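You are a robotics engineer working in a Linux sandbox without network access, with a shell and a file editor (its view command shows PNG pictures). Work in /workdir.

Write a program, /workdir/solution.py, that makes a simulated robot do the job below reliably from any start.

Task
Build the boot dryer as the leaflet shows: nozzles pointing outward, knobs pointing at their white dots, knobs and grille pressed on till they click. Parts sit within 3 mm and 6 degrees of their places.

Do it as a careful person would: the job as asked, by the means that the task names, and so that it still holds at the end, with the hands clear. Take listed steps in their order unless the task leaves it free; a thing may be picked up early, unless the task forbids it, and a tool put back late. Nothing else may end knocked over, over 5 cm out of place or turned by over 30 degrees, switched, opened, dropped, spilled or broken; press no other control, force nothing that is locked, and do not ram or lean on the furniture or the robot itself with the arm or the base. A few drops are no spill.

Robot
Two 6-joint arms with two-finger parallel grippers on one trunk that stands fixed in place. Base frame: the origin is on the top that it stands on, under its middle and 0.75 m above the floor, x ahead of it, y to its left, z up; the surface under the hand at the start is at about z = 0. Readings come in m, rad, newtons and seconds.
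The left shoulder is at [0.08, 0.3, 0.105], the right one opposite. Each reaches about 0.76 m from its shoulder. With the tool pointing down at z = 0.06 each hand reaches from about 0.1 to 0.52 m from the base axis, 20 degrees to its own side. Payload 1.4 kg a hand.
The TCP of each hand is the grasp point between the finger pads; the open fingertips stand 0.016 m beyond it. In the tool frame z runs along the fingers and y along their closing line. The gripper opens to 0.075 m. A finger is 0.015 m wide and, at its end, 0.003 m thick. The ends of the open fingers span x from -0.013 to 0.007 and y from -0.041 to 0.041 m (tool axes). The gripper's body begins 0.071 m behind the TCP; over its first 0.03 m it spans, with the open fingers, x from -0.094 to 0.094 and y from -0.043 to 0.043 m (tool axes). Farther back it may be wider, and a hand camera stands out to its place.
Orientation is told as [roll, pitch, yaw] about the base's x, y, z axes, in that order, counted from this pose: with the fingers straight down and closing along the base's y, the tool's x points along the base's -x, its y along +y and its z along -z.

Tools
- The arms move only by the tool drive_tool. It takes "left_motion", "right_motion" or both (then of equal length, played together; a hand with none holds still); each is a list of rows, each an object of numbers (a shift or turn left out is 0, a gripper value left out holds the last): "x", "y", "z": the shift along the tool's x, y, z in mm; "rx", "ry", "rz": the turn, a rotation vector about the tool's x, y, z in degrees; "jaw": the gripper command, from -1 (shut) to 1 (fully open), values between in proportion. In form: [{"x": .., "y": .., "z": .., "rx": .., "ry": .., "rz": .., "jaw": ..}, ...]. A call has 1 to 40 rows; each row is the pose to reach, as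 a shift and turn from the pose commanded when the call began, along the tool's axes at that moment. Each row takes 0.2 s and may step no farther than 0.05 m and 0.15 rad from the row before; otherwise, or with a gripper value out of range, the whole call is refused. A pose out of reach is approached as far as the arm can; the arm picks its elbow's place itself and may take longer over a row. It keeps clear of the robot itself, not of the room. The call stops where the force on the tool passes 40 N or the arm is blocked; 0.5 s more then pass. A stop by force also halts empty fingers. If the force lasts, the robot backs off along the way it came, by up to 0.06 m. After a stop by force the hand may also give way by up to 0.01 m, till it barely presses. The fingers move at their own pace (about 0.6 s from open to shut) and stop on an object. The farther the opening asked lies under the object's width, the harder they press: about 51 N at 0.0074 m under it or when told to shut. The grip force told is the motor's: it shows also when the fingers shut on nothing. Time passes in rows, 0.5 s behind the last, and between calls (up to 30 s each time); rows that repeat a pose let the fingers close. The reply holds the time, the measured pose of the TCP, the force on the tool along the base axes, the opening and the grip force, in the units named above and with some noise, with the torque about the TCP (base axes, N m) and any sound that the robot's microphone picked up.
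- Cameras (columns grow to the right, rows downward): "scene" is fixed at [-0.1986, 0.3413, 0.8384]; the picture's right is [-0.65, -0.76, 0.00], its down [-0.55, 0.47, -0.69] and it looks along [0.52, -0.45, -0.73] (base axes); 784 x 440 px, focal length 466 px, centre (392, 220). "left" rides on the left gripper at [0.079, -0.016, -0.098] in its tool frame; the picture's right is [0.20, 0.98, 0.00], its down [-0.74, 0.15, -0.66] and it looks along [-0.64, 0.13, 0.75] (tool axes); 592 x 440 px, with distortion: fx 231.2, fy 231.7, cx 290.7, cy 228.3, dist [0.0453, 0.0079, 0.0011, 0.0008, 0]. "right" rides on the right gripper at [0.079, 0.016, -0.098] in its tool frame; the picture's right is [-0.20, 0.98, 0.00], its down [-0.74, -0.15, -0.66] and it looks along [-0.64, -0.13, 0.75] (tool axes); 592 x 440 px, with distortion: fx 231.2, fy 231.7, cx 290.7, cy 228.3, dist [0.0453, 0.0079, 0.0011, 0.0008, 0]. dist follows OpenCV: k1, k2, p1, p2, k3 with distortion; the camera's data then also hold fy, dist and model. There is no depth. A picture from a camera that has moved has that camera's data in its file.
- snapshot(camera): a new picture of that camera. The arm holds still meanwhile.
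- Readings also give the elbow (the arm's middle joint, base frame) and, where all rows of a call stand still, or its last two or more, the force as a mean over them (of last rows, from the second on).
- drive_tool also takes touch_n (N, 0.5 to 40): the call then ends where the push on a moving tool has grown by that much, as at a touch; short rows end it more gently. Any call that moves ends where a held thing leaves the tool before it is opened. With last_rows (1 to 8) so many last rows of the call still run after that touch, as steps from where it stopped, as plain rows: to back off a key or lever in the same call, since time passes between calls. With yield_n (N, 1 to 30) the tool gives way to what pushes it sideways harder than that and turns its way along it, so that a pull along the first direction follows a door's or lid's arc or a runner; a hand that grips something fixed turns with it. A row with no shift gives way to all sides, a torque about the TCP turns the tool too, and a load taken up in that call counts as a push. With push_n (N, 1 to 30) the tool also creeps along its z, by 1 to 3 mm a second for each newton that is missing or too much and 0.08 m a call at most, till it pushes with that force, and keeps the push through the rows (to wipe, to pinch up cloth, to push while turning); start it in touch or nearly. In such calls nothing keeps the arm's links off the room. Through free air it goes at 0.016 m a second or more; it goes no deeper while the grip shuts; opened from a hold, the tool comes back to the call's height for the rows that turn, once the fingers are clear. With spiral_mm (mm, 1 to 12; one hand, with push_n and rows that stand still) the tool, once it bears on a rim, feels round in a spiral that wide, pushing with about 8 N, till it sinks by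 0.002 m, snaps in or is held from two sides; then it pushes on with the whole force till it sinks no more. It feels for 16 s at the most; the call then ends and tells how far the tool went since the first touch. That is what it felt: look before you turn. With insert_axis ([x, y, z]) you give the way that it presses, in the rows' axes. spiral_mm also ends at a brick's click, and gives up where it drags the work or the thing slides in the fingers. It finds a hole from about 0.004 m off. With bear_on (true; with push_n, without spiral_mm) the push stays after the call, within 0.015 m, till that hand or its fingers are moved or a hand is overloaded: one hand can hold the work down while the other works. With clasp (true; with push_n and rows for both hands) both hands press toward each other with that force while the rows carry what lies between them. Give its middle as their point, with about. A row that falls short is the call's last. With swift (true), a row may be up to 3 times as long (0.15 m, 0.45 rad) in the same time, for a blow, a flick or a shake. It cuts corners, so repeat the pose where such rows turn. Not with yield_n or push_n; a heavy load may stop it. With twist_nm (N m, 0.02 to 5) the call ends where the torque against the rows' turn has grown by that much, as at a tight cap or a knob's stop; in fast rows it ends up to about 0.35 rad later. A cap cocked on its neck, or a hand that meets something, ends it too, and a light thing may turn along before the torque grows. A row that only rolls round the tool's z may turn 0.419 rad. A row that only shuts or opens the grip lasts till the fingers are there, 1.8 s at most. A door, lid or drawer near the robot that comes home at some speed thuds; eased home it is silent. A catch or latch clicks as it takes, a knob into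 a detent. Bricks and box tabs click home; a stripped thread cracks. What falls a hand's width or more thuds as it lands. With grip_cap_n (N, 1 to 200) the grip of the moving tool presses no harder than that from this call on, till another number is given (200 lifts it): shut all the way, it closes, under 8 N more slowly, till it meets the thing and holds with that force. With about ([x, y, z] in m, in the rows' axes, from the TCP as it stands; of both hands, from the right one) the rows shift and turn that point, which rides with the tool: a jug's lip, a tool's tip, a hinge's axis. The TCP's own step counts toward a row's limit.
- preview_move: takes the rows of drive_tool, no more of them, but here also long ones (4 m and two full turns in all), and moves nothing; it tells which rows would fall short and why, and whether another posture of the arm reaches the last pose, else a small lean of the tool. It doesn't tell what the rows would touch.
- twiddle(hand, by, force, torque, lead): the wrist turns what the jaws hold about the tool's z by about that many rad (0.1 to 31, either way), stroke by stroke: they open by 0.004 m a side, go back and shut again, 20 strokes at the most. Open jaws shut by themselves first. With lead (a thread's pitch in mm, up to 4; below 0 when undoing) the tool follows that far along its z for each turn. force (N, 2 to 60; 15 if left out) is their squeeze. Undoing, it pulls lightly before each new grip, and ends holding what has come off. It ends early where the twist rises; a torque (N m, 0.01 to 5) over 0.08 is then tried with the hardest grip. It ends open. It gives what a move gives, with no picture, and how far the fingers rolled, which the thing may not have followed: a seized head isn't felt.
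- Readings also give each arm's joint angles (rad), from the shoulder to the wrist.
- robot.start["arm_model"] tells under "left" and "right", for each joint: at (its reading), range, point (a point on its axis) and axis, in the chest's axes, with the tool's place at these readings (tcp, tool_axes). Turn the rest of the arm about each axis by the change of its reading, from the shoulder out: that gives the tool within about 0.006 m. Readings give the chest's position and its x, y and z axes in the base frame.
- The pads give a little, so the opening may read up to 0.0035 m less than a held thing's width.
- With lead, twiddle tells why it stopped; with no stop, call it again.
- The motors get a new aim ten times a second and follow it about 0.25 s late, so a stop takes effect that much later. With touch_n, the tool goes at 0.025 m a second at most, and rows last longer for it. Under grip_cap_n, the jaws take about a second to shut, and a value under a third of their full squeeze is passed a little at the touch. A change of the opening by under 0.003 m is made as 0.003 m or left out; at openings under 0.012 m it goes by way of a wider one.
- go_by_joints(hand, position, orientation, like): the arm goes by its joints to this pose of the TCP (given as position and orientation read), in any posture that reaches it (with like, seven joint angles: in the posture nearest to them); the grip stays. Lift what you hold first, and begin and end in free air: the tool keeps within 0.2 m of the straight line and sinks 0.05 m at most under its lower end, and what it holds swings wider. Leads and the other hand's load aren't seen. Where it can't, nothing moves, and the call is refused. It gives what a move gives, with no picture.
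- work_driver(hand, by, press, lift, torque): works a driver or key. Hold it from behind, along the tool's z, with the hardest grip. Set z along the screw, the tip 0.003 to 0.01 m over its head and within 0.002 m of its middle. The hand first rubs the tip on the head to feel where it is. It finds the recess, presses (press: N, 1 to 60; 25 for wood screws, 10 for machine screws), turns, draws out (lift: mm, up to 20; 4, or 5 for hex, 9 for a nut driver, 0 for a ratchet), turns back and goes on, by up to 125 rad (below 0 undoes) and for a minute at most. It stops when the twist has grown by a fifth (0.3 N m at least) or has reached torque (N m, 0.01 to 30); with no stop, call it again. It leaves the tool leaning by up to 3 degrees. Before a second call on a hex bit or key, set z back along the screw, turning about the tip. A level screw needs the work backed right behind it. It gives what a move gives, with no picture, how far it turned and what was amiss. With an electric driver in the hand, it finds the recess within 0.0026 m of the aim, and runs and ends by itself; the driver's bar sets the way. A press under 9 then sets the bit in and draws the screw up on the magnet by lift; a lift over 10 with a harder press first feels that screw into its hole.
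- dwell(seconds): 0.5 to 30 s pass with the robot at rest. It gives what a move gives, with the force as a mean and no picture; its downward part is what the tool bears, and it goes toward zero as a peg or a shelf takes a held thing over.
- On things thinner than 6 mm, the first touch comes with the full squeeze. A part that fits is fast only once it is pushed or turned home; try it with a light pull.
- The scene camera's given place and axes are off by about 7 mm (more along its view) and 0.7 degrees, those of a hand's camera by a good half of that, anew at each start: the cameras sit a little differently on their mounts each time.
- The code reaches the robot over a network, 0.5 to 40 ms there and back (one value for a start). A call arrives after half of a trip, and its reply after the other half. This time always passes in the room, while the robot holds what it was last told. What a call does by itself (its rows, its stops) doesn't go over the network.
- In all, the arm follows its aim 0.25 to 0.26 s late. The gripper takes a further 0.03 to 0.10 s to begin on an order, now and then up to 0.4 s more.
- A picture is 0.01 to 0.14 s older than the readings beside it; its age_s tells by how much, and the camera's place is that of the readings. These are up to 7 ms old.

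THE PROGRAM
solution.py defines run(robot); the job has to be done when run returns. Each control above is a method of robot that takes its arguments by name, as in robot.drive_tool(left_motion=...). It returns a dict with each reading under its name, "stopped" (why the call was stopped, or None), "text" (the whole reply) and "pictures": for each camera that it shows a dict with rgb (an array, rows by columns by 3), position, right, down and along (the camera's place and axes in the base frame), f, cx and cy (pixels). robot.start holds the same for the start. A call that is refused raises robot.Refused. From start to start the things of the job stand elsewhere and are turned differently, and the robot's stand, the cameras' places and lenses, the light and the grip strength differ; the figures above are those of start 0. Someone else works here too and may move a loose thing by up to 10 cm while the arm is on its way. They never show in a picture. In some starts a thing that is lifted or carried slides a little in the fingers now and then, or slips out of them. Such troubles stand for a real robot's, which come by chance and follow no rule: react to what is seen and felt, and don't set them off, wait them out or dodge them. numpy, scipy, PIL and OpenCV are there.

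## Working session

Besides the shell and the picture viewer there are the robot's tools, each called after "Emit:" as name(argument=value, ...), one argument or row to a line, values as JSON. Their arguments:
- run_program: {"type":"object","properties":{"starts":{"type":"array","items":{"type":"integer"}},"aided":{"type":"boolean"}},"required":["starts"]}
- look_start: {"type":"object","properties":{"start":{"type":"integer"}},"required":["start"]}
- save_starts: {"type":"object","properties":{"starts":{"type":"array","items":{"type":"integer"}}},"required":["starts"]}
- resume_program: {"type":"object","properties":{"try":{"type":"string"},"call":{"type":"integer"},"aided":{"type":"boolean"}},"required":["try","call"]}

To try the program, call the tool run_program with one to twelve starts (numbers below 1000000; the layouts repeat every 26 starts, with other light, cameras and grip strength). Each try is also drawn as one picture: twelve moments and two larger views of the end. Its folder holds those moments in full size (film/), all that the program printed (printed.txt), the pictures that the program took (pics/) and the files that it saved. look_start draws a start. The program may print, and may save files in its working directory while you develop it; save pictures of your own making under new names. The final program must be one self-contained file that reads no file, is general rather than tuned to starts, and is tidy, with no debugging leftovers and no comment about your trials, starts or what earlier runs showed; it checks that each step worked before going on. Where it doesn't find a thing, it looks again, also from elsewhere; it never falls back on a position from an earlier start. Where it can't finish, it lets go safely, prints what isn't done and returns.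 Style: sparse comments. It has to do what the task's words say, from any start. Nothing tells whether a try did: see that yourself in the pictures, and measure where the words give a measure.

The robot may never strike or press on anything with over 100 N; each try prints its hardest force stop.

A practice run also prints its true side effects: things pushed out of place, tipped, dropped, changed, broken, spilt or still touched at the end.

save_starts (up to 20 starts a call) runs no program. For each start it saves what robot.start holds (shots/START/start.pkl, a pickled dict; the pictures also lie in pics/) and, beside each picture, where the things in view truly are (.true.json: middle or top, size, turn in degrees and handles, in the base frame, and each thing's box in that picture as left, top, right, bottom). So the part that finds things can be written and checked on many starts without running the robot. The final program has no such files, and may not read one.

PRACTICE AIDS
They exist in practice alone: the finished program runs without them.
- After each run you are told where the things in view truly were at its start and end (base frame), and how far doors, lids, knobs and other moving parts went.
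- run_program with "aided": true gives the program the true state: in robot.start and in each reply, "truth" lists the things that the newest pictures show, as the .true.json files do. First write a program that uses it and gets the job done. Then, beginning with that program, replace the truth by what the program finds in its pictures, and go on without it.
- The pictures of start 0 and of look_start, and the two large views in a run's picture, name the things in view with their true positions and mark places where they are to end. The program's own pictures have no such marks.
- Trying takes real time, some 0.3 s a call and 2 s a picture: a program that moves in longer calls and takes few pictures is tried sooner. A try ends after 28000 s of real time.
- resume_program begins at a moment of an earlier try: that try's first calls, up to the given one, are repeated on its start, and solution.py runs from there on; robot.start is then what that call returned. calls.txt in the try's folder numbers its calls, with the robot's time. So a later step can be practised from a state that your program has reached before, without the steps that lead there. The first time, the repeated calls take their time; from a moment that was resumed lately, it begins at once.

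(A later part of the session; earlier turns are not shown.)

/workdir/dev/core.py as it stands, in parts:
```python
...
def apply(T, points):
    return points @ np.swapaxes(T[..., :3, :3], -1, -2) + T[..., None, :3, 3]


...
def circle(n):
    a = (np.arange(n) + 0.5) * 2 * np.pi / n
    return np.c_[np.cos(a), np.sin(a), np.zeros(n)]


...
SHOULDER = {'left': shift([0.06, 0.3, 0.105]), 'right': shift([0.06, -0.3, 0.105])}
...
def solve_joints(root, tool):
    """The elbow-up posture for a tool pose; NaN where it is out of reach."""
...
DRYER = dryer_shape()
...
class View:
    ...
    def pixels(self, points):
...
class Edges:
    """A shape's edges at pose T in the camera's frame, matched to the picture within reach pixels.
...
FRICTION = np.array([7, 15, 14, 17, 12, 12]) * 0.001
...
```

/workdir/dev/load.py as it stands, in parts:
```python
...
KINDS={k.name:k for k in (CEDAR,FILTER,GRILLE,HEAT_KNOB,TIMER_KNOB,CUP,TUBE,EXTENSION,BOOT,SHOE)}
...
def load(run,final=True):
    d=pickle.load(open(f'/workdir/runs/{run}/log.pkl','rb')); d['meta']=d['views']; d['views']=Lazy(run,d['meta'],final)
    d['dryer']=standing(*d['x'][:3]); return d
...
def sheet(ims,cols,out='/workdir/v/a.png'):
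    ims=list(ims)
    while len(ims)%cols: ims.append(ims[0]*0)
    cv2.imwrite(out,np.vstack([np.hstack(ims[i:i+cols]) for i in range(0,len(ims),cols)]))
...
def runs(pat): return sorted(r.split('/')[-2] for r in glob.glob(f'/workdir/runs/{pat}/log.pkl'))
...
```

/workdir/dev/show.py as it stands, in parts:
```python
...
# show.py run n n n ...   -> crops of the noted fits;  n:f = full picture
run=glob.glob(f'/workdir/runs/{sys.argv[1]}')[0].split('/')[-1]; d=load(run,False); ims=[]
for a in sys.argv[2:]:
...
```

View /workdir/v/b.png

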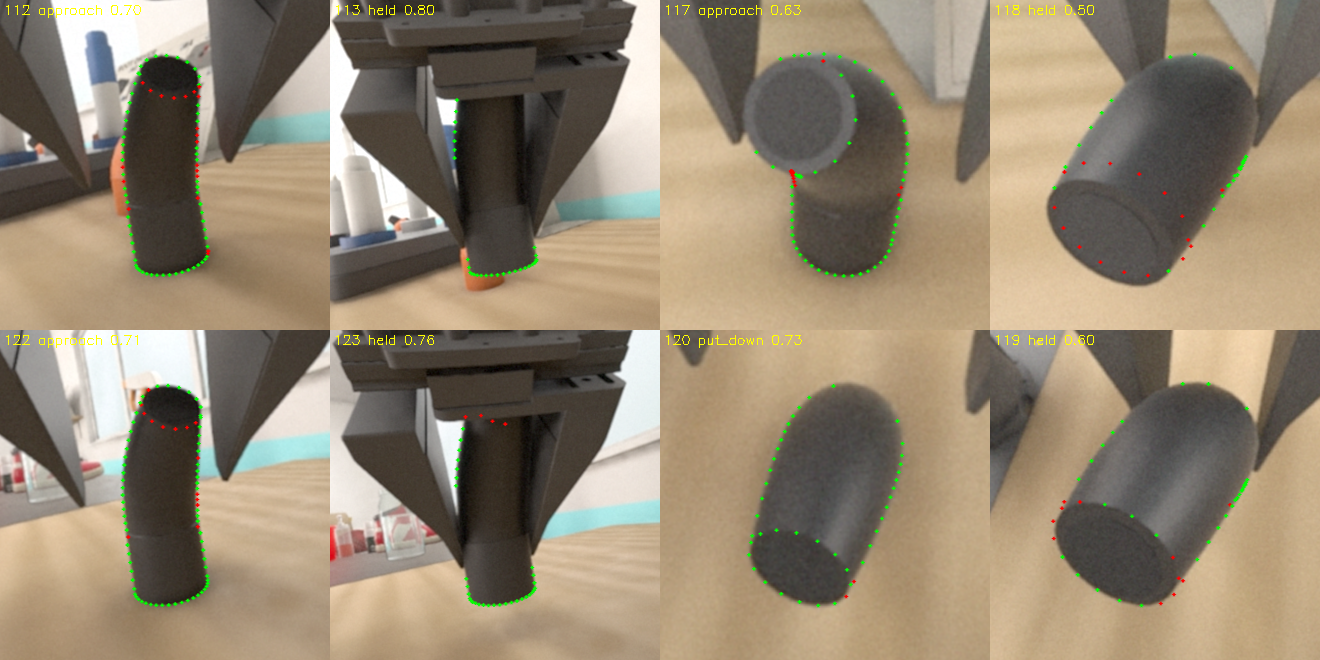

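View /workdir/v/a.png

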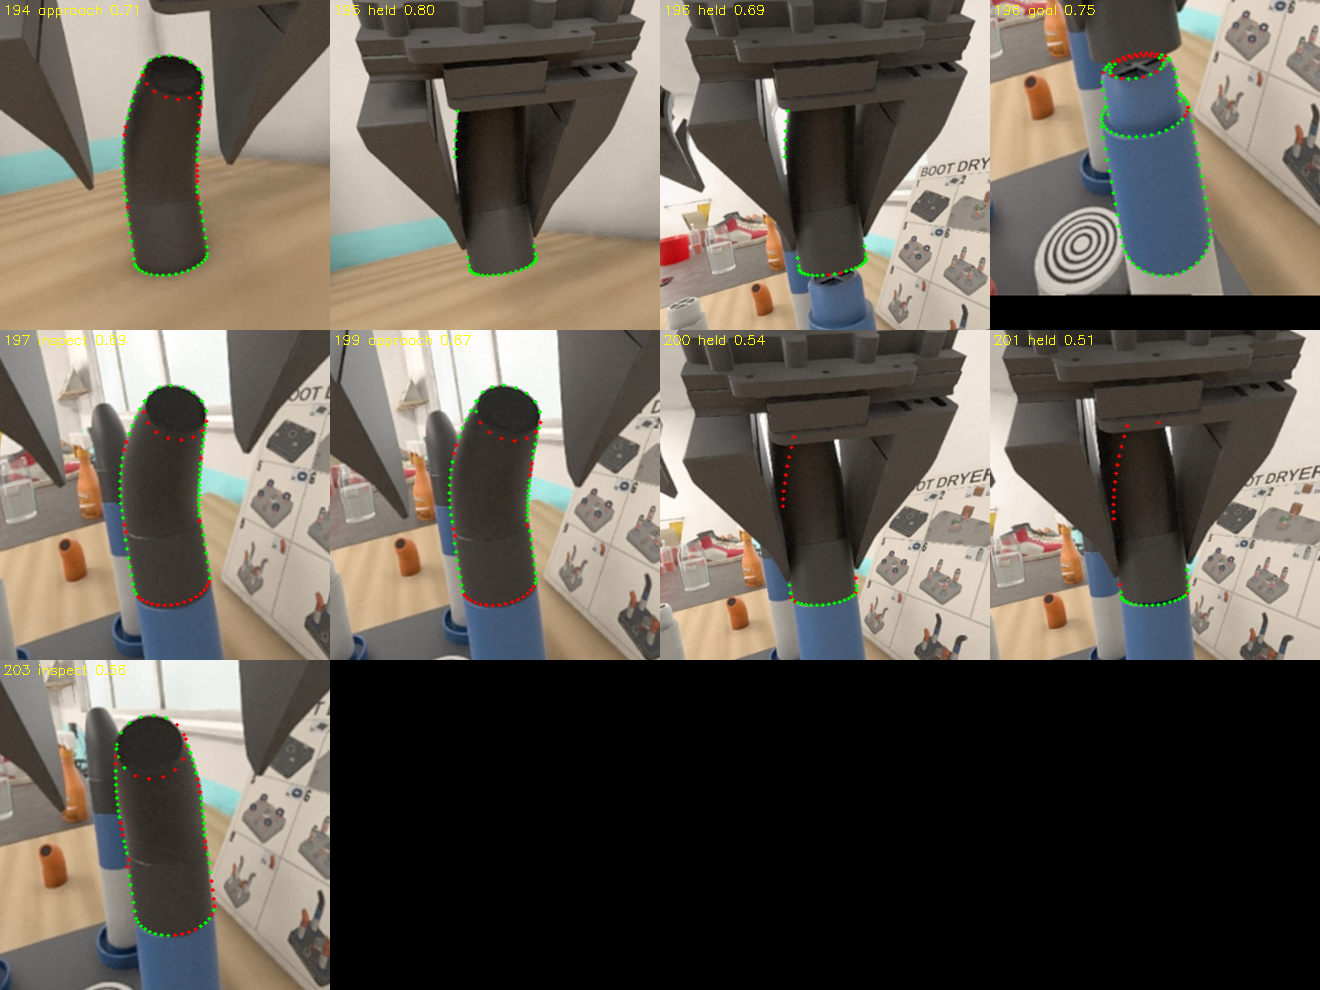

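```bash
cd /workdir/runs; grep -v "sight" 016_start3/debug.txt | cut -c1-150 | sed -n 2,62p; echo; grep -v "sight" 016_start5/debug.txt | cut -c1-150 | grep "CARRY\|FAILED\|inspect " | grep -v measure | head -50
```

```text
143s detect: missing [] doubtful 1007 [('shoe nozzle', [392.0, 265.0], 0), ('shoe nozzle', [437.0, -244.0], 0), ('air tube', [264.0, -353.0], 0), ('he
143s CARRY cedar block right place from [ 308. -206.] to [97.  0.] yaw 90 tilt 24 w 14 score 83 keep 17 wall 124
    measure 30 approach cedar block [-3.   1.1  0.5 -0.4 -0.3  2.4] 0.49 79
    measure 30 review heat knob [ 1.2 -0.2 -0.9  0.  -0.  -1.7] 0.81 61
    measure 31 approach cedar block [ 0.8 -1.5 -0.9 -0.2  0.2  0.4] 0.47 78
      settle True [-0.8 -0.5  0.2] [-0.3 -0.1 -0.1]
      settle True [ 0.2 -0.1  0.2] [-0.   0.1  0. ]
    grasp gap -1.1 force 49.6
    held 32 True [ 2.5 -0.3  0.6 -0.3  0.6  0.2] 0.52 39
    held 33 True [-2.4  0.4 -0.1  0.5  1.9 -1. ] 0.7 39
    held 34 True [ 2.   0.4  0.2  0.  -2.5  0.4] 0.65 40
      settle True [-0.6  0.2 -0.8] [ 0.3  0.3 -0.1]
      settle False [-1.6 -1.7 -2.1] [ 0.3 -0.4 -0.1]
      press 8 [0.1 0.  0.2] z 50.0 F [-1.6, -0.6, 8.4] False
    slide False miss [ -1.6  -1.8 -25. ]
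!! 182:jam cedar block
    held 35 True [-1.   0.5  2.   0.1 -2.   0. ] 0.73 37
      settle False [0.8 0.6 2.9] [-0.2  0.2 -0.1]
      settle False [ 0.4  1.2 -0.6] [-0.1  0.2  0.1]
      press 6 [-0.   0.1  0.3] z 30.9 F [-0.3, -1.6, 7.4] False
    slide False miss [ 0.   1.  -5.9]
!! 201:jam cedar block
    held 36 True [-0.3  0.1  0.2 -0.1  0.4  0.1] 0.72 37
      settle True [-0.6  0.1  0.4] [ 0.1  0.2 -0.3]
      settle False [ 0.1 -0.6 -1.1] [ 0.  -0.2 -0.1]
      press 8 [0.5 0.5 0.9] z 53.2 F [0.2, -0.3, 10.7] False
    slide False miss [ -0.8  -5.9 -25. ]
!! 234:jam cedar block
    held 37 True [-0.2  0.  -0.1 -0.1  0.1  0.1] 0.72 37
      settle False [ 0.   0.1 -0.5] [-0.1  0.1  0. ]
      settle False [0.2 0.4 1.5] [-0.1  0.2 -0.1]
      press 6 [-0.2 -0.6 -0.1] z 31.2 F [0.1, 0.1, 6.4] False
    slide False miss [ 0.2  1.5 -6.2]
!! 254:jam cedar block
!! 256:FAILED the cedar block does not go on in put_on
    held 38 True [ 0.6 -0.3  0.4 -0.2 -1.5 -0. ] 0.63 38
      settle False [ 3.2  1.6 -1.9] [ 0.3  0.3 -0.1]
      press 4 [0.8 1.  1. ] z 4.9 F [-1.1, -0.8, 6.4] False
    measure 39 put_down cedar block [ 2.6 -0.9 -5.5 -1.9  0.1  0.1] 0.46 79
272s CARRY cedar block right place from [ 389. -178.] to [97.  0.] yaw -90 tilt 18 w 41 score 71 keep 17 wall 249
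    measure 40 approach cedar block [-0.6 -4.4  2.1 -0.2 -0.1 -0.3] 0.43 78
    measure 40 review shoe nozzle [-1.4  0.4 -0.8  0.2 -0.1 -0.2] 0.66 77
    measure 41 approach cedar block [ 0.1  1.  -0.5  0.1 -0.1 11. ] 0.42 78
      settle False [1.7 0.3 0.2] [-0.6  0.  -0. ]
      settle True [ 0.2 -0.   1.2] [-0.1  0.   0. ]
!! 294:lose cedar block in grasp
!! 294:FAILED the grip on the cedar block missed in g
299s detect: missing [] doubtful 17691 [('shoe nozzle', [392.0, 265.0], 0), ('shoe nozzle', [436.0, -245.0], 0), ('air tube', [264.0, -353.0], 0), ('h
299s CARRY cedar block right place from [ 381. -172.] to [97.  0.] yaw 90 tilt 42 w 41 score 71 keep 17 wall 268
    measure 44 approach cedar block [ 1.7 -6.1 -3.3  0.  -0.4  0.5] 0.54 78
    measure 44 review shoe nozzle [ 1.5 -2.1  0.2  0.2 -0.1 -1.4] 0.78 98
    measure 44 review heat knob [-0.1 -0.3  0.2  0.  -0.  -0.3] 0.82 49
    measure 45 approach cedar block [-0.6  1.3  1.1  0.2 -0.1 -0. ] 0.54 78
      settle True [-0.9 -0.   0.1] [-0.  -0.3  0. ]
      settle True [0.4 0.3 0.9] [ 0.   0.2 -0. ]
    grasp gap -1.8 force 50.2
    held 46 True [ 0.9  3.6  2.5  7.7 -0.2  1.2] 0.71 55
!! 313:held cedar block #46 True [ 0.9  3.6  2.5  7.7 -0.2  1.2]
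!! 313:FAILED the cedar block has shifted too far in the fingers in put_on
    held 47 True [ 0.1  0.6  0.   1.2 -0.1 -0.2] 0.78 56
      settle True [-0.6 -0.4 -0.1] [-0.1 -0.3 -0.2]

115s CARRY cedar block right place from [ 366. -395.] to [97.  0.] yaw 90 tilt 36 w 14 score 68 keep 17 wall 108
!! 136:FAILED the cedar block has shifted too far in the fingers in put_on
147s CARRY cedar block right place from [ 309. -389.] to [97.  0.] yaw 90 tilt 36 w 14 score 79 keep 17 wall 131
!! 240:FAILED the cedar block has shifted too far in the fingers in put_on
254s CARRY cedar block left place from [457. -42.] to [97.  0.] yaw 90 tilt 30 w 14 score 79 keep 17 wall 242
!! 355:FAILED the cedar block does not go on in put_on
372s CARRY cedar block right place from [465. -31.] to [97.  0.] yaw 90 tilt 48 w 41 score 76 keep 17 wall 350
!! 394:FAILED the cedar block has shifted too far in the fingers in put_on
411s CARRY cedar block right place from [ 516. -233.] to [97.  0.] yaw 90 tilt 48 w 41 score 80 keep 17 wall 381
!! 424:FAILED the cedar block has shifted too far in the fingers in put_on
437s CARRY cedar block right place from [ 510. -239.] to [97.  0.] yaw 90 tilt 36 w 14 score 80 keep 17 wall 405
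452s CARRY cedar block right place from [ 505. -241.] to [97.  0.] yaw 90 tilt 48 w 41 score 80 keep 17 wall 416
!! 467:FAILED the cedar block has shifted too far in the fingers in put_on
480s CARRY cedar block right place from [ 522. -262.] to [97.  0.] yaw 90 tilt 42 w 41 score 80 keep 17 wall 440
!! 493:FAILED the cedar block has shifted too far in the fingers in put_on
503s CARRY cedar block right place from [ 513. -253.] to [97.  0.] yaw 90 tilt 48 w 41 score 80 keep 17 wall 460
!! 517:FAILED the cedar block has shifted too far in the fingers in put_on
534s CARRY cedar block right place from [ 546. -250.] to [97.  0.] yaw 90 tilt 48 w 41 score 80 keep 17 wall 487
!! 547:FAILED the cedar block has shifted too far in the fingers in put_on
558s CARRY cedar block right place from [ 549. -248.] to [97.  0.] yaw 90 tilt 48 w 41 score 80 keep 17 wall 508
!! 574:FAILED the cedar block has shifted too far in the fingers in put_on
590s CARRY cedar block right place from [ 538. -275.] to [97.  0.] yaw 90 tilt 36 w 14 score 80 keep 17 wall 535
!! 711:FAILED the cedar block does not go on in put_on
726s CARRY cedar block left place from [474. -29.] to [97.  0.] yaw 90 tilt 30 w 41 score 73 keep 17 wall 664
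    inspect cedar block [-1.2  0.4  3.6  0.5  0.8 -0.9] done True
801s CARRY filter left place from [103. 460.] to [30.  0.] yaw 90 tilt 12 w 6 score 85 keep 17 wall 728
    inspect filter [ 1.   0.5  2.3 -0.2  0.3  0.1] done True
842s CARRY grille left place from [314. 305.] to [30.  0.] yaw -90 tilt 12 w 60 score 85 keep 17 wall 764
    inspect grille [  1.1  -0.4  -0.7  -0.6   0.2 -10.9] done True
898s CARRY heat knob right place from [ 350. -134.] to [-38.   0.] yaw 90 tilt -12 w 29 score 81 keep 17 wall 817
    inspect heat knob [-0.4  0.4  0.6 -0.2  0.3  2.3] done True
971s CARRY timer knob right place from [ 278. -186.] to [-92.   0.] yaw 90 tilt 18 w 34 score 83 keep 17 wall 883
    inspect timer knob [-1.1 -0.4  1.4 -0.9  0.9 -3.4] done True
1027s CARRY drip cup left place from [377. 543.] to [-68.  85.] yaw 0 tilt 12 w 60 score 85 keep 17 wall 939
    inspect drip cup [-0.4  0.2  1.2 -0.1 -0.4 10.2] done True
1073s CARRY drip cup right place from [ 156. -189.] to [-68. -85.] yaw 60 tilt 12 w 60 score 85 keep 17 wall 976
    inspect drip cup [-0.6  0.5  0.8 -0.1 -0.2  3.2] done True
1113s CARRY drip cup right place from [ 445. -198.] to [ 68. -85.] yaw 70 tilt 18 w 60 score 85 keep 17 wall 1013
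    inspect drip cup [-0.4 -0.1  0.4  0.1 -0.7 -7. ] done True
1157s CARRY drip cup left place from [405. 322.] to [68. 85.] yaw 60 tilt 18 w 60 score 84 keep 17 wall 1052
    inspect drip cup [-0.4  0.7  0.9  0.2 -0.3 -9.6] done True
1199s CARRY air tube left place from [484. 295.] to [68. 85.] yaw 0 tilt 12 w 38 score 85 keep 17 wall 1090
    inspect air tube [-0.8  0.1  0.5  0.2 -0.4 -3.8] done True
1240s CARRY air tube left place from [206. 389.] to [-68.  85.] yaw -140 tilt 12 w 38 score 85 keep 17 wall 1128
1246s CARRY air tube left place from [206. 389.] to [-68.  85.] yaw 0 tilt 12 w 38 score 85 keep 17 wall 1134
    inspect air tube [-0.9  0.3  0.7 -0.   0.  -4. ] done True
1303s CARRY air tube left place from [476. 118.] to [-68. -85.] yaw -150 tilt 12 w 38 score 84 keep 17 wall 1192
    inspect air tube [-1.  -0.7  0.1 -0.1 -0.1 -8.3] done True
1351s CARRY air tube left place from [478.  50.] to [ 68. -85.] yaw -30 tilt 18 w 38 score 84 keep 17 wall 1237
    inspect air tube [-0.8  0.9 -0.8 -0.1 -0.   7.1] done True
```

```bash
cd /workdir/runs; grep -v "sight" 016_start18/debug.txt | cut -c1-150 | sed -n 2,125p | grep -v "settle\|review"; head -20 016_start3/calls.txt | cut -c1-150
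```

```text
108s CARRY cedar block right place from [ 438. -378.] to [97.  0.] yaw -90 tilt 36 w 14 score 64 keep 17 wall 103
    measure 27 approach cedar block [ 1.5 -0.3  0.5  0.1  0.1 -0.2] 0.51 19
    measure 28 approach cedar block NONE 0.2 3
!! 123:unseen cedar block in approach #28
    grasp gap -1.1 force 55.4
    held 29 False [-0. -0.  0.  0.  0.  0.] 0.16 61
!! 130:held cedar block #29 False [-0. -0.  0.  0.  0.  0.]
    held 30 True [-3.3  0.1 -0.5 -0.1 -0.7  0.1] 0.7 42
!! 138:held cedar block #30 True [-3.3  0.1 -0.5 -0.1 -0.7  0.1]
      press 6 [ 0.3 -0.2  0.1] z 29.6 F [0.7, 0.2, 8.9] False
    slide False miss [-0.8  0.4 -4.6]
!! 156:jam cedar block
    held 31 True [ 0.4 -0.1 -1.   0.3 -0.5  0.1] 0.73 43
      press 6 [ 0.  -0.3 -0.3] z 28.2 F [0.3, 0.5, 8.6] False
    slide False miss [-0.8  0.7 -3.2]
!! 172:jam cedar block
    held 32 True [ 0.   0.  -0.1  0.1  0.1  0.2] 0.75 42
      press 6 [ 0.  -0.3 -0. ] z 28.6 F [-1.0, 0.3, 7.7] False
    slide False miss [-0.9  0.4 -3.6]
!! 190:jam cedar block
    held 33 True [ 0.4 -0.1  0.1 -0.1 -0.1  0. ] 0.75 42
      press 8 [-0.1  0.9  0. ] z 49.9 F [0.7, 0.3, 10.5] False
    slide False miss [ -0.4 -11.2 -22.1]
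!! 228:jam cedar block
!! 231:FAILED the cedar block does not go on in put_on
    held 34 True [-0.3 -0.  -0.2 -0.3 -0.2  0.7] 0.64 41
      press 4 [-1.5 -1.1 -2.9] z 0.2 F [0.3, -0.4, 5.7] False
    measure 35 put_down cedar block [-0.1 -0.8 -0.2  1.3 -0.5 -1.5] 0.46 78
245s CARRY cedar block left place from [471. -50.] to [97.  0.] yaw -90 tilt 30 w 41 score 74 keep 17 wall 228
    measure 36 approach cedar block [ 2.  -2.9 -1.8  0.5 -0.1  3.6] 0.36 78
    measure 37 approach cedar block [ 0.2  2.2  0.  -0.2  0.2 -3.9] 0.46 65
    grasp gap -0.1 force 55.2
    held 38 True [-0.2  1.2  1.6 -2.1 -0.1  0.3] 0.62 61
    held 39 True [-0.1  0.1 -0.4 -1.2 -0.3 -0.9] 0.7 61
      press 6 [ 0.5 -0.1 -2.7] z 27.3 F [2.1, 0.7, 6.2] False
    slide True miss [-1.3 -0.5 -2.3]
    measure 40 inspect cedar block [ 0.4 -1.7  3.6 -0.9 -1.  -2.4] 0.54 48
    inspect cedar block [ 0.4 -1.7  3.6 -0.9 -1.  -2.4] done True
293s CARRY filter left place from [426. 349.] to [30.  0.] yaw 90 tilt 12 w 6 score 85 keep 17 wall 267
    measure 41 approach filter [-0.5  0.3 -1.1 -0.2  0.3  0.5] 0.81 135
    measure 42 approach filter [ 0.6  0.  -0.  -0.   0.2 -0.7] 0.78 134
    grasp gap -1.0 force 55.8
    held 43 True [ 1.1 -0.   0.5  0.1 -0.3 -0.1] 0.7 82
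!! 307:FAILED the filter has shifted too far in the fingers in put_on
    held 44 True [ 0.  -0.  -0.  -0.   0.1 -0.4] 0.65 82
      press 4 [-2.6 -0.3 -3.6] z 0.4 F [-0.3, -0.4, 4.1] False
    measure 45 put_down filter [0.3 1.9 1.5 0.6 0.8 0.2] 0.73 135
320s CARRY filter left place from [425. 354.] to [30.  0.] yaw 90 tilt 12 w 6 score 85 keep 17 wall 291
    measure 46 approach filter [ 0.4 -1.8  2.  -0.   0.1  1.5] 0.76 134
    measure 47 approach filter [-0.8  1.  -1.4 -0.   0.2 -0.8] 0.76 134
    grasp gap -1.0 force 55.1
    held 48 True [-0.1 -0.2  0.4 -0.3  0.5 -1.1] 0.65 77
!! 336:FAILED the filter has shifted too far in the fingers in put_on
    held 49 True [-0.  -0.1  0.1 -0.5  0.1  0.3] 0.7 77
      press 4 [-1.6 -0.4 -2.7] z 0.6 F [0.3, 0.1, 3.4] False
    measure 50 put_down filter [-1.7 -0.8  0.3 -0.9  1.4  1.4] 0.8 133
349s CARRY filter left place from [422. 353.] to [30.  0.] yaw 90 tilt 12 w 6 score 85 keep 17 wall 317
    measure 51 approach filter [ 1.3  0.8  1.2 -0.   0.1  0. ] 0.82 135
    measure 52 approach filter [-0.9  0.1 -1.3 -0.4  0.2 -0.4] 0.76 134
    grasp gap -1.0 force 55.5
    held 53 True [ 1.4 -0.1  0.2 -0.3  0.2  0.4] 0.71 82
    held 54 True [-0.2  0.  -0.   0.1  0.3  1.2] 0.73 82
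      press 8 [-0.  -0.2  0.4] z 56.3 F [1.4, -0.7, 10.6] False
    slide False miss [ -0.6   0.8 -18.3]
!! 382:jam filter
    held 55 True [ 0.5  0.   0.5  0.2 -0.4 -0.5] 0.74 82
      press 8 [-0.4 -0.2  0.8] z 57.0 F [0.5, -0.2, 12.2] False
    slide False miss [ -1.8   0.3 -17.1]
!! 416:jam filter
    held 56 True [ 0.   0.   0.1  0.2 -0.1  0.1] 0.74 82
      press 8 [ 0.  -0.   0.4] z 56.7 F [0.2, 1.2, 10.6] False
    slide False miss [ -2.    1.6 -17.3]
!! 449:jam filter
    held 57 True [-0.2 -0.  -0.   0.1  0.2 -0.4] 0.73 82
      press 8 [-0.6  0.   0.3] z 56.6 F [0.7, 1.1, 10.0] False
    slide False miss [ -1.3   0.6 -17.2]
!! 481:jam filter
!! 484:FAILED the filter does not go on in put_on
    held 58 True [ 0.1 -0.   0.1 -0.1  0.2 -0.3] 0.71 82
      press 4 [-0.3 -0.3 -0.9] z 0.6 F [3.3, -0.8, 6.7] False
    measure 59 put_down filter [-0.6 -0.9 -0.6 -0.2  1.   0.9] 0.75 134
496s CARRY filter left place from [476. 137.] to [30.  0.] yaw 90 tilt 24 w 6 score 82 keep 17 wall 457
    measure 60 approach filter [-0.2  0.1  0.7  0.1  0.2 -1.8] 0.78 135
    measure 61 approach filter [-0.5  0.1 -0.9 -0.1  0.5  0.5] 0.69 131
    grasp gap -1.0 force 56.0
    held 62 True [ 1.  -0.1 -0.4  0.3 -0.4  0.4] 0.66 85
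    held 63 True [-0.1 -0.  -0.  -0.  -0.  -0.1] 0.69 85
1 1.4 s drive_tool
2 2.7 s drive_tool
3 3.5 s go_by_joints
4 5.8 s drive_tool
5 6.5 s go_by_joints
6 8.8 s drive_tool
7 12.2 s drive_tool
8 12.3 s snapshot
9 16.3 s drive_tool
10 16.3 s snapshot
11 19.8 s drive_tool
12 23.3 s drive_tool
13 23.4 s snapshot
14 27.0 s drive_tool
15 27.0 s snapshot
16 30.7 s drive_tool
17 30.7 s snapshot
18 33.6 s drive_tool
19 33.6 s snapshot
20 36.0 s drive_tool
```

```bash
cd /workdir/dev; cat > show2.py <<'E'
from load import *
# show2.py run n n n ... -> crop round the held part with all notes drawn
run=glob.glob(f'/workdir/runs/{sys.argv[1]}')[0].split('/')[-1]; d=load(run,False); ims=[]; size=int(sys.argv[2])
for a in sys.argv[3:]:
    v=d['views'][int(a.split(':')[0])]
    name,T,who,sh=[n for n in v.notes if n[0]!='dryer' and n[2]!='review'][0]
    uv=v.pixels(apply(T,KINDS[name].shape.corners)); c=(uv.min(0)+uv.max(0))/2; w=max((uv.max(0)-uv.min(0)).max()*2,40); s=-size/w; c=c-[0,w*0.12]
    M=np.array([[s,0,size/2-s*c[0]],[0,s,size/2-s*c[1]]])
    im=cv2.warpAffine((255*(v.rgb[...,::-1]/255.)**0.6).astype('u1'),M,(size,size),flags=cv2.INTER_CUBIC)
    for name,T,who,sh in v.notes if not a.endswith(':n') else ():
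        e=Edges(v,DRYER if name=='dryer' else KINDS[name].shape,T,2)
        for p,o,wt in zip(e.uv,e.offset,e.weight):
            q=M@np.r_[p,1]; cv2.circle(im,(int(q[0]*4),int(q[1]*4)),5,((255,255,0) if name=='dryer' else (0,255,0)) if abs(o)<0.8 and wt>0.3 else (0,0,255),-1,cv2.LINE_AA,2)
    cv2.putText(im,a,(3,14),0,0.45,(0,255,255),1); ims.append(im)
sheet(ims,min(len(ims),1400//size))
E
python3 show2.py 016_start18 450 54 55 63 64 30 37:n;  grep -A22 "496s CARRY" ../runs/016_start18/debug.txt | cut -c1-140;  grep -A22 "349s CARRY" ../runs/016_start18/debug.txt | cut -c1-140 | tail -14
```

```text
496s CARRY filter left place from [476. 137.] to [30.  0.] yaw 90 tilt 24 w 6 score 82 keep 17 wall 457
    measure 60 approach filter [-0.2  0.1  0.7  0.1  0.2 -1.8] 0.78 135
    measure 61 approach filter [-0.5  0.1 -0.9 -0.1  0.5  0.5] 0.69 131
      settle False [3.3 0.6 0.6] [ 0.6 -0.4 -0.1]
      settle False [ 1.9 -0.   0.4] [ 0.3 -0.1  0. ]
    grasp gap -1.0 force 56.0
    held 62 True [ 1.  -0.1 -0.4  0.3 -0.4  0.4] 0.66 85
    held 63 True [-0.1 -0.  -0.  -0.  -0.  -0.1] 0.69 85
    sight 63 left True [-0.3 -0.6  0.1 -0.  -0.  -0. ] 0.56 253
      settle True [ 0.6 -0.4  0.4] [ 0.1 -0.  -0.2]
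      settle False [ 0.5 -0.6 -1. ] [ 0.2  0.  -0.1]
      press 6 [0.1 0.2 0.1] z 38.7 F [-0.2, -0.5, 8.7] False
    slide True miss [ 0.7 -1.1 -0.7]
    sight 64 left True [ 0.9  0.3  0.2 -0.  -0.1  0.1] 0.58 302
    measure 64 inspect filter [ 0.6 -0.7  0.7 -0.3  0.5 -0.2] 0.69 106
    inspect filter [ 0.6 -0.7  0.7 -0.3  0.5 -0.2] done True
537s CARRY grille left place from [266. 299.] to [30.  0.] yaw -60 tilt 12 w 60 score 85 keep 17 wall 492
    measure 65 approach grille [ 5.3 -4.3 -1.  -0.1  0.2 -1.3] 0.9 212
    measure 66 approach grille [-0.2 -0.6  0.   0.1  0.3 -0.5] 0.86 212
      settle True [0.8 0.3 0.6] [-0.3  0.2  0. ]
      settle True [-0.1 -0.3 -0.5] [ 0.  -0.1 -0.1]
    grasp gap -1.9 force 56.0
    held 67 True [-0.1  0.7  0.5  0.1 -0.6 -0. ] 0.85 190
      settle False [ 0.7 -0.6 -1.2] [ 0.1  0.2 -0. ]
      settle False [-0.   0.4 -0.3] [0. 0. 0.]
      press 8 [-0.  -0.2  0.4] z 56.3 F [1.4, -0.7, 10.6] False
    slide False miss [ -0.6   0.8 -18.3]
!! 382:jam filter
    held 55 True [ 0.5  0.   0.5  0.2 -0.4 -0.5] 0.74 82
    sight 55 left True [-0.2  0.1 -0.1  0.   0.   0.1] 0.57 237
      settle False [-1.1  1.1 -0.2] [-0.2 -0.2  0.1]
      settle False [-0.1  0.1  0.3] [-0.  -0.1  0.2]
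      press 8 [-0.4 -0.2  0.8] z 57.0 F [0.5, -0.2, 12.2] False
    slide False miss [ -1.8   0.3 -17.1]
!! 416:jam filter
    held 56 True [ 0.   0.   0.1  0.2 -0.1  0.1] 0.74 82
    sight 56 left True [-0.4  0.5 -0.   0.   0.1  0. ] 0.57 242
```

View /workdir/v/a.png

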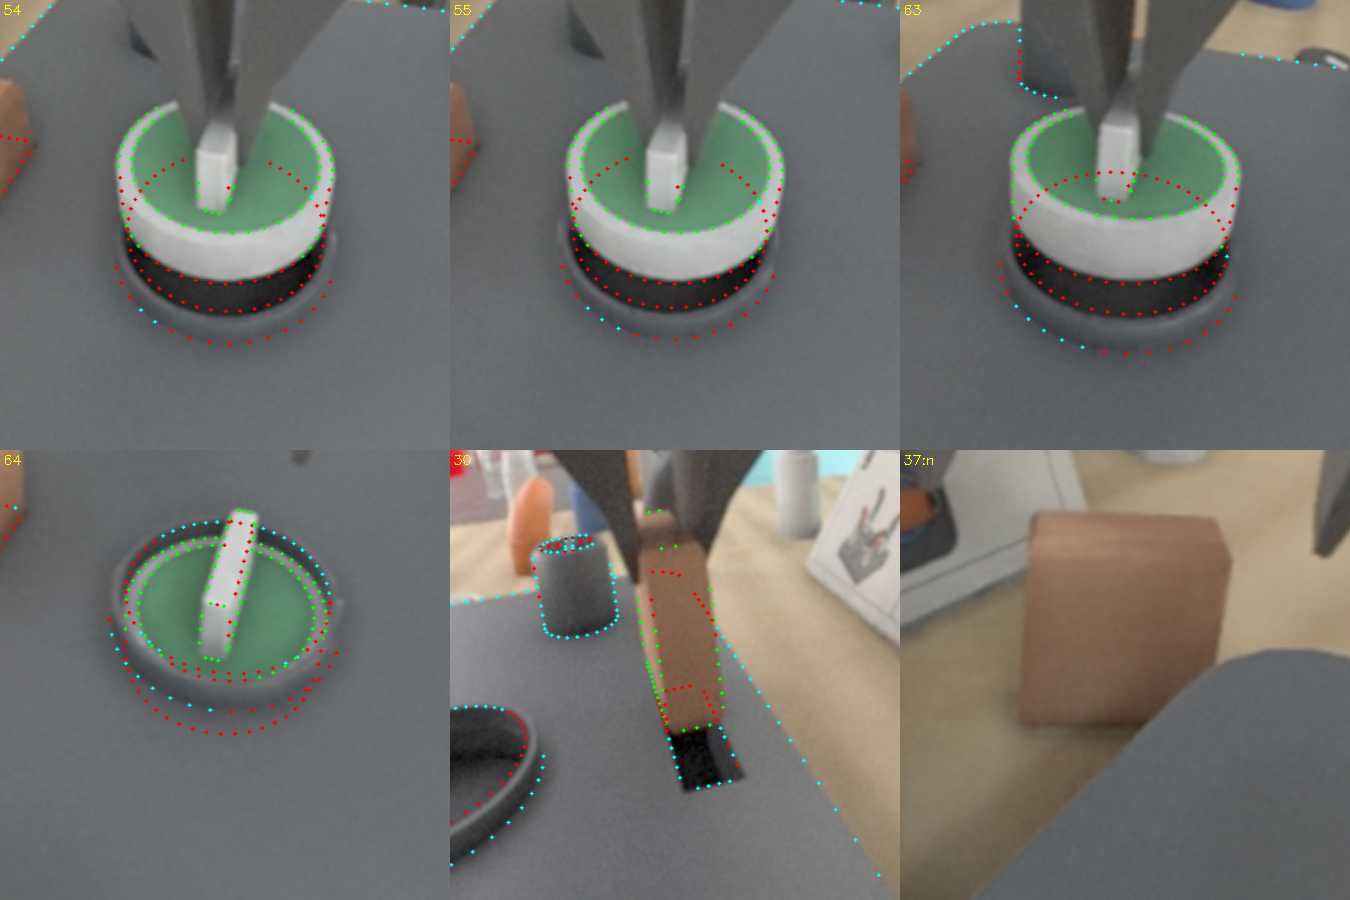

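```bash
cd /workdir/dev; cat > t24.py <<'E'
from load import *
R=[]
for r in runs('016*'):
    d=load(r); M=d['moves']
    for hand in ('left','right'):
        m=[x for x in M if x['hand']==hand]
        for a,b in zip(m,m[1:]):
            if a['adrift'] or b['adrift']: continue
            ca,cb=[solve_joints(SHOULDER[hand],x['aim']) for x in (a,b)]
            R.append(dict(run=r,hand=hand,who=b['who'],prev=a['who'],q=b['q'],lead0=ca-a['q'],dc=cb-ca,dq=b['q']-a['q'],lead1=cb-b['q'],n=b['n'],gap=b['gap']))
from collections import Counter
print(Counter(x['who'] for x in R))
S=[x for x in R if x['who']=='settle']
pickle.dump(R,open('/tmp/R.pkl','wb'))
for j in range(6):
    l0,dc,dq,l1=[np.array([x[k][j] for x in S])*1000 for k in ('lead0','dc','dq','lead1')]
    push=l0+dc   # lead before the joint responds
    print('J',j+1,'n',len(S),'still cmd:',(abs(dc)<0.05).sum(),'dq std',dq[abs(dc)<0.05].std().round(2))
    F=FRICTION[j]*1000
    for lo,hi in ((0,.5),(.5,.7),(.7,.85),(.85,1),(1,1.15),(1.15,1.3),(1.3,1.6),(1.6,3)):
        k=(abs(push)>=lo*F)&(abs(push)<hi*F)&(abs(dc)>0.05)
        s=np.sign(push[k])
        if k.sum()>5: print(f'   push {lo*F:4.1f}-{hi*F:4.1f} n={k.sum():3d} dq {np.mean(dq[k]*s):5.2f} sd {np.std(dq[k]*s):4.2f}  lead1 {np.mean(l1[k]*s):5.2f} sd {np.std(l1[k]*s):4.2f}')
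E
python3 t24.py
```

```text
Counter({'follow': 1575, 'settle': 780, 'press': 315, 'grasp': 107, 'let_go': 93})
J 1 n 780 still cmd: 298 dq std 1.12
   push  4.9- 6.0 n= 10 dq  0.77 sd 0.92  lead1  4.71 sd 0.93
   push  6.0- 7.0 n= 21 dq  1.40 sd 1.34  lead1  5.21 sd 1.23
   push  7.0- 8.0 n=155 dq  3.31 sd 2.32  lead1  4.20 sd 2.34
   push  8.0- 9.1 n= 90 dq  3.39 sd 2.04  lead1  5.09 sd 2.05
   push  9.1-11.2 n= 96 dq  3.67 sd 2.25  lead1  6.29 sd 2.40
   push 11.2-21.0 n= 99 dq  5.50 sd 2.81  lead1  8.62 sd 3.12
J 2 n 780 still cmd: 166 dq std 2.09
   push 12.8-15.0 n= 70 dq  1.79 sd 1.96  lead1 12.66 sd 2.04
   push 15.0-17.2 n=119 dq  2.64 sd 3.43  lead1 13.40 sd 3.40
   push 17.2-19.5 n= 86 dq  2.56 sd 3.18  lead1 15.73 sd 3.31
   push 19.5-24.0 n=151 dq  3.34 sd 4.09  lead1 18.22 sd 4.09
   push 24.0-45.0 n=176 dq  8.20 sd 5.67  lead1 22.47 sd 4.89
J 3 n 780 still cmd: 75 dq std 3.88
   push  9.8-11.9 n=  9 dq  1.57 sd 3.81  lead1  9.81 sd 4.08
   push 11.9-14.0 n= 52 dq  2.47 sd 4.34  lead1 11.04 sd 4.32
   push 14.0-16.1 n=126 dq  3.47 sd 4.53  lead1 11.46 sd 4.56
   push 16.1-18.2 n=126 dq  4.21 sd 4.42  lead1 12.84 sd 4.47
   push 18.2-22.4 n=175 dq  5.88 sd 5.02  lead1 14.26 sd 4.92
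   push 22.4-42.0 n=206 dq 10.39 sd 7.38  lead1 17.05 sd 7.14
J 4 n 780 still cmd: 83 dq std 4.96
   push 11.9-14.4 n= 11 dq  3.04 sd 3.31  lead1 10.42 sd 3.10
   push 14.4-17.0 n= 89 dq  5.13 sd 4.09  lead1 11.04 sd 4.13
   push 17.0-19.5 n=172 dq  6.15 sd 4.84  lead1 12.03 sd 4.82
   push 19.5-22.1 n=132 dq  8.01 sd 4.17  lead1 12.83 sd 4.21
   push 22.1-27.2 n=171 dq  9.36 sd 4.84  lead1 15.02 sd 4.73
   push 27.2-51.0 n=114 dq 14.28 sd 6.57  lead1 17.85 sd 6.42
J 5 n 780 still cmd: 245 dq std 1.76
   push 10.2-12.0 n= 89 dq  2.30 sd 2.12  lead1  9.34 sd 2.13
   push 12.0-13.8 n=189 dq  3.26 sd 2.19  lead1  9.48 sd 2.23
   push 13.8-15.6 n= 94 dq  3.33 sd 2.95  lead1 11.38 sd 2.92
   push 15.6-19.2 n= 91 dq  4.48 sd 3.29  lead1 12.54 sd 3.27
   push 19.2-36.0 n= 66 dq  6.46 sd 4.94  lead1 17.83 sd 5.07
J 6 n 780 still cmd: 241 dq std 1.96
   push  8.4-10.2 n=  8 dq  1.14 sd 1.83  lead1  8.29 sd 1.71
   push 10.2-12.0 n= 91 dq  2.72 sd 2.48  lead1  8.95 sd 2.51
   push 12.0-13.8 n=185 dq  3.04 sd 2.62  lead1  9.81 sd 2.64
   push 13.8-15.6 n=100 dq  3.74 sd 2.63  lead1 10.88 sd 2.66
   push 15.6-19.2 n= 88 dq  5.89 sd 3.59  lead1 11.20 sd 3.56
   push 19.2-36.0 n= 65 dq  7.73 sd 5.39  lead1 15.97 sd 5.19
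```

```bash
cd /workdir/dev; cat > t25.py <<'E'
from load import *
np.set_printoptions(precision=2)
R=pickle.load(open('/tmp/R.pkl','rb'))
for who in ('grasp','let_go'):
    S=[x for x in R if x['who']==who and abs(x['dc']).max()<1e-5]
    dq=np.array([x['dq'] for x in S])*1000; l0=np.array([x['lead0'] for x in S])*1000
    print(who,len(S),dq.mean(0),dq.std(0),'corr',[round(np.corrcoef(dq[:,j],l0[:,j])[0,1],2) for j in range(6)])
S=[x for x in R if x['who']=='settle']
A={k:np.array([x[k] for x in S])*1000 for k in ('lead0','dc','dq','lead1')}
for j in range(6):
    k=abs(A['dc'][:,j])<0.05
    Xm=np.c_[A['lead0'][k,j],A['dc'][k],np.ones(k.sum())]
    w=np.linalg.lstsq(Xm,A['dq'][k,j],rcond=None)[0]; print(j+1,w,'res',np.std(A['dq'][k,j]-Xm@w).round(2))
np.set_printoptions(precision=0)
for x in [x for x in R if x['run']=='016_start1' and x['hand']=='left'][60:100]:
    print(f"{x['who']:7s}",x['n'],'dc',x['dc']*1000,'dq',x['dq']*1000,'lead1',x['lead1']*1000)
E
python3 t25.py
```

```text
grasp 107 [ 0.02  0.03  0.18 -0.66 -0.01 -0.09] [1.1  1.74 2.77 4.05 1.91 2.78] corr [np.float64(0.39), np.float64(0.52), np.float64(0.48), np.float64(0.7), np.float64(0.54), np.float64(0.56)]
let_go 93 [0.17 0.1  0.04 0.24 0.07 0.  ] [1.1  1.04 1.58 1.58 1.78 1.25] corr [np.float64(0.26), np.float64(0.24), np.float64(0.43), np.float64(0.38), np.float64(0.45), np.float64(0.46)]
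1 [ 0.08  0.    0.01 -0.   -0.    0.01 -0.01  0.03] res 1.01
2 [  0.05   0.01 312.21  -0.02  -0.02   0.    -0.01   0.26] res 1.89
3 [   0.16    0.03    0.01 1519.45    0.01    0.03    0.04    0.73] res 3.18
4 [    0.26     0.04    -0.02    -0.06 -1197.22     0.02    -0.      -0.16] res 2.97
5 [ 0.1   0.01 -0.01  0.   -0.   -0.   -0.    0.05] res 1.47
6 [ 0.12  0.02  0.01  0.    0.01 -0.01 -0.   -0.05] res 1.55
follow  8 dc [-18.   1.  42. -41. -13.  21.] dq [ -6.   2.  28. -31.  -1.   6.] lead1 [ -4. -19.  20. -19.   1.  11.]
follow  5 dc [  7.   0.  43. -43.  -0.  -6.] dq [  2.  -5.  46. -42.  -1.   1.] lead1 [  1. -14.  17. -20.   2.   5.]
press   9 dc [-1. 59. 16. 41. 10. -4.] dq [ 0.  1.  8. -4.  5. -1.] lead1 [-0. 45. 26. 24.  8.  2.]
press   4 dc [  0. -45. -26. -24.  -8.  -2.] dq [ 1. -2. -3.  0. -2.  2.] lead1 [-1.  2.  3. -0.  2. -2.]
let_go  2 dc [0. 0. 0. 0. 0. 0.] dq [-1.  0. -0.  0. -0. -1.] lead1 [ 0.  2.  4. -1.  2. -1.]
follow  9 dc [  15.   17. -240.  239.   -1.   18.] dq [   9.    1. -224.  229.   -1.    8.] lead1 [  7.  18. -13.   9.   2.   9.]
follow  23 dc [  230.  -876.   980.    51.  -366. -2405.] dq [  228.  -845.   952.    57.  -355. -2388.] lead1 [  9. -13.  15.   3. -10.  -8.]
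follow  11 dc [  45.   45.  286. -334.   12.   70.] dq [  45.   19.  292. -322.    1.   50.] lead1 [  9.  13.   9. -10.   1.  13.]
follow  4 dc [  13.    0.   70. -118.   21.  204.] dq [  14.    1.   68. -116.   13.  206.] lead1 [  7.  12.  11. -12.   9.  11.]
settle  2 dc [  5.   5.   4.  -5. -22.   2.] dq [ 4. 11.  0. -3. -3.  2.] lead1 [  8.   7.  14. -13.  -9.  11.]
follow  4 dc [  4.  26.  49. -74.  10.   7.] dq [  3.  22.  52. -74.   2.   4.] lead1 [  8.  10.  11. -14.  -1.  13.]
settle  2 dc [  6. -26.   4.  -7.   0.   4.] dq [ 8. -5.  4. -7. -0.  6.] lead1 [  6. -11.  11. -14.  -1.  11.]
grasp   2 dc [0. 0. 0. 0. 0. 0.] dq [ 0.  0.  0. -0.  0.  0.] lead1 [  6. -12.  11. -14.  -1.  11.]
follow  8 dc [ -10.  -51. -156.  209.    0.  -14.] dq [  -4.  -47. -133.  190.   -0.   -1.] lead1 [  0. -16. -12.   6.  -0.  -1.]
follow  10 dc [-181.  478. -732.  196.   90.  718.] dq [-176.  448. -727.  186.   81.  704.] lead1 [ -5.  14. -17.  16.   9.  13.]
follow  5 dc [-117.  399. -389. -101.   27.  183.] dq [-123.  396. -389.  -79.   26.  180.] lead1 [  1.  16. -18.  -6.   9.  16.]
follow  3 dc [ 14. -17.  55. -25. -24.  -0.] dq [  6.  -3.  31. -24.  -4.   8.] lead1 [  9.   3.   6.  -7. -11.   8.]
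follow  3 dc [ -9.  -3.  24. -23.  -5. -25.] dq [ -2.   3.  24. -20.  -4.  -8.] lead1 [  2.  -3.   7. -10. -11.  -9.]
settle  2 dc [  8. -14. -22.  28.  -0.  21.] dq [ 4. -3.  2.  3. -0.  4.] lead1 [  6. -14. -17.  14. -11.   9.]
settle  2 dc [ 2. -0. -4.  0.  0. -0.] dq [  2.   0. -12.   8.   1.   2.] lead1 [  6. -14.  -9.   6. -12.   7.]
settle  2 dc [  0.  -0.  29. -30.  -0.   0.] dq [ 0.  1. -2.  1.  0.  0.] lead1 [  6. -15.  22. -25. -12.   7.]
settle  2 dc [  0.  -1.  15. -15.  -0.   0.] dq [ -1.  -1.  20. -22.  -2.  -0.] lead1 [  6. -16.  17. -18. -10.   7.]
settle  2 dc [  0.  -0. -33.  39.  22.   0.] dq [ 0.  2. -4. 12.  3. -1.] lead1 [  6. -18. -13.   9.   9.   8.]
settle  2 dc [  0.  -3.  -1. -30. -21.   0.] dq [ 2. -3. -5. -5. -1.  3.] lead1 [  4. -17.  -9. -15. -10.   5.]
settle  3 dc [-13.  32.  25.  -1.  -0. -18.] dq [ -6.   1.  13. -13.  -1.  -6.] lead1 [-2. 14.  3. -4. -9. -7.]
follow  8 dc [  3. -14.  40. -39.  23.  21.] dq [  2.   3.  29. -29.   9.   9.] lead1 [ -1.  -3.  13. -13.   5.   6.]
follow  3 dc [ -7. -15.   5.  12. -24. -24.] dq [ -3.  -4.   5.  -4.  -5. -10.] lead1 [ -5. -14.  13.   3. -14.  -9.]
press   14 dc [  5. 105.  50.  25.  -3.   8.] dq [ 1.  4.  9. -3.  2. -2.] lead1 [ -1.  87.  54.  31. -19.   2.]
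press   8 dc [  1. -87. -54. -31.  19.  -2.] dq [-0. -4. -7.  3. -1. -0.] lead1 [ 0.  4.  7. -3.  1.  0.]
press   18 dc [ -0. 137.  88.  37. -22.  -0.] dq [-0. 10. 14. -6.  3.  1.] lead1 [ -0. 131.  81.  40. -24.  -1.]
press   10 dc [   0. -131.  -81.  -40.   24.    1.] dq [  1.  -5. -16.   6.  -3.  -2.] lead1 [-1.  5. 16. -6.  3.  2.]
press   22 dc [  1. 181. 108.  43. -28.  -3.] dq [ 0. 17. 20. -7.  6.  1.] lead1 [ -0. 170. 104.  44. -30.  -2.]
press   12 dc [   0. -170. -104.  -44.   30.    2.] dq [  1. -19. -16.   3.  -4.  -0.] lead1 [-1. 19. 16. -3.  4.  0.]
let_go  2 dc [0. 0. 0. 0. 0. 0.] dq [ 0. -0. -2.  1. -0.  0.] lead1 [-1. 19. 18. -4.  5.  0.]
follow  10 dc [  -8.   -7. -247.  239.   -5.  -11.] dq [  -3.   -3. -202.  215.    1.   -1.] lead1 [ -6.  15. -27.  20.  -1.  -9.]
follow  15 dc [  823. -1308.   741.  -167.   109.   503.] dq [  791. -1291.   701.  -129.    78.   470.] lead1 [ 26.  -2.  13. -17.  29.  23.]
follow  14 dc [1111.  299.  352.  -48.  -55. -120.] dq [1132.  290.  352.  -54.  -16.  -86.] lead1 [  4.   7.  12. -11. -10. -12.]
follow  11 dc [  13.   64.  274. -342.    9.   33.] dq [  11.   58.  278. -342.   -1.   14.] lead1 [  6.  13.   8. -12.   0.   7.]
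follow  4 dc [ -18.   31.   52.  -75.  -63. -200.] dq [ -11.   31.   52.  -77.  -55. -184.] lead1 [ -2.  13.   8. -10.  -8.  -8.]
follow  4 dc [ 13.  37.  46. -83.  25.  28.] dq [  7.  37.  45. -77.   8.   8.] lead1 [  4.  13.   9. -16.   8.  11.]
```

```bash
cd /workdir/dev; cat ba2.py; python3 - <<'E'
import json,glob
seen={}
for f in glob.glob('/workdir/shots/*/pics/*true.json'):
    for t in json.load(open(f))['things']:
        seen.setdefault(t['name'],[]).append(t)
for n,l in seen.items():
    import numpy as np
    print(n,len(l),np.median([t['size'] for t in l],0),np.median([t['centre'][2] for t in l]),[k for k in l[0] if k not in('size','centre','name','yaw','box')])
E
```

```text
from load import *
def ba(maker,p,data,free,its=7,sd=3.0,spread=None):
    p=np.array(p,float); p0=p.copy(); Ts=[T for _,T in data]; S=spread if spread is not None else spread_of([.004,.004,.0012],.004,.05)
    for it in range(its):
        sh=maker(*p); ds=[maker(*(p+0.05*np.eye(len(p))[k])) for k in free]
        A=np.eye(len(free))/sd**2; b=(p0-p)[free]/sd**2; shares=[]; reach=(4,3,3,2,2,2,2,2,2,2)[it]
        for n,(v,T0) in enumerate(data):
            f=fit(sh,T0 if it<3 else Ts[n],S,[(v,np.eye(4),())],(8,6,4,3,2) if it<3 else (3,2)); T=Ts[n]=f.pose; shares.append(f.share)
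            if f.share<0.25: continue
            e=Edges(v,sh,T,reach); eye=inv(T)[:3,3]; P,N,_,_=sh.edges(eye); P,N=P[e.index],N[e.index]; scale=norm(e.rows[:,:3])
            Jp=np.array([((d.edges(eye)[0][e.index]-P)*N).sum(1)*scale/0.05 for d in ds]).T
            Jx=e.rows@adjoint(T); w=e.weight/(1+(e.offset/(0.4*reach))**2)**2
            Hx=Jx.T@(Jx*w[:,None])+np.linalg.inv(S); Hpx=Jp.T@(Jx*w[:,None]); K=Hpx@np.linalg.inv(Hx)
            A+=Jp.T@(Jp*w[:,None])-K@Hpx.T; b+=Jp.T@(w*e.offset)-K@(Jx.T@(w*e.offset)-np.linalg.inv(S)@to_twist(inv(T0)@T))
        p[free]+=np.linalg.solve(A,b)
    print(maker.__name__,np.round(p,2).tolist(),'share',np.median(shares).round(2),'sd',np.sqrt(np.diag(np.linalg.inv(A))).round(2).tolist())
    return p,Ts
def data(n,sh=None):
    out=[(mk(e),T) for e,T in pickle.load(open(f'/workdir/v/sel_{n}.pkl','rb'))]
    if sh: out=[(v,max((fit(sh,T@turn(2,a),spread_of([.003,.003,.001],.003,.2),[(v,np.eye(4),())]) for a in np.arange(24)*15*DEG),key=lambda f:f.hits).pose) for v,T in out]
    return out
if __name__=='__main__':
    ims=[]
    for n,maker,p,free,y in (('shoe',nozzle_shape,[26,3,52,33.4,68.6,19,17.5,13,10],range(9),0),('boot',nozzle_shape,[25,0,59.6,38,86,19,17.5,12.5],range(8),0),
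        ('cedar',cedar_shape,[19.6,6.6,44.5],range(3),0),('heat',knob_shape,[14,13.3,12.4,18,1.5,12.5,1.5],[0,1,2,3,4,6],1),('timer',knob_shape,[17,16,14.9,18,1.5,15.3,1.8],[0,1,2,3,4,6],1)):
        D=data(n,maker(*p) if y else None); p,Ts=ba(maker,p,D,list(free),9)
        ims+=[crop(v,maker(*p),T,230) for (v,_),T in list(zip(D,Ts))[:8]]
    sheet(ims,8)
boot dryer base 75 [0.27  0.24  0.084] 0.042 ['tilt', 'foot_top_z']
cedar scent block 75 [0.04  0.014 0.045] 0.023 ['tilt', 'foot_top_z']
drip cup 291 [0.06  0.06  0.014] 0.007 ['tilt', 'foot_top_z']
long air tube 294 [0.038 0.038 0.095] 0.048 ['tilt', 'foot_top_z']
shoe nozzle 147 [0.059 0.038 0.08 ] 0.04 ['tilt', 'foot_top_z']
short extension tube 147 [0.038 0.038 0.072] 0.036 ['tilt', 'foot_top_z']
boot nozzle 99 [0.066 0.038 0.095] 0.048 ['tilt', 'foot_top_z']
dryer air filter 66 [0.048 0.048 0.028] 0.014 ['tilt', 'foot_top_z']
dryer intake grille 6 [0.06  0.06  0.021] 0.011 ['tilt', 'foot_top_z']
```

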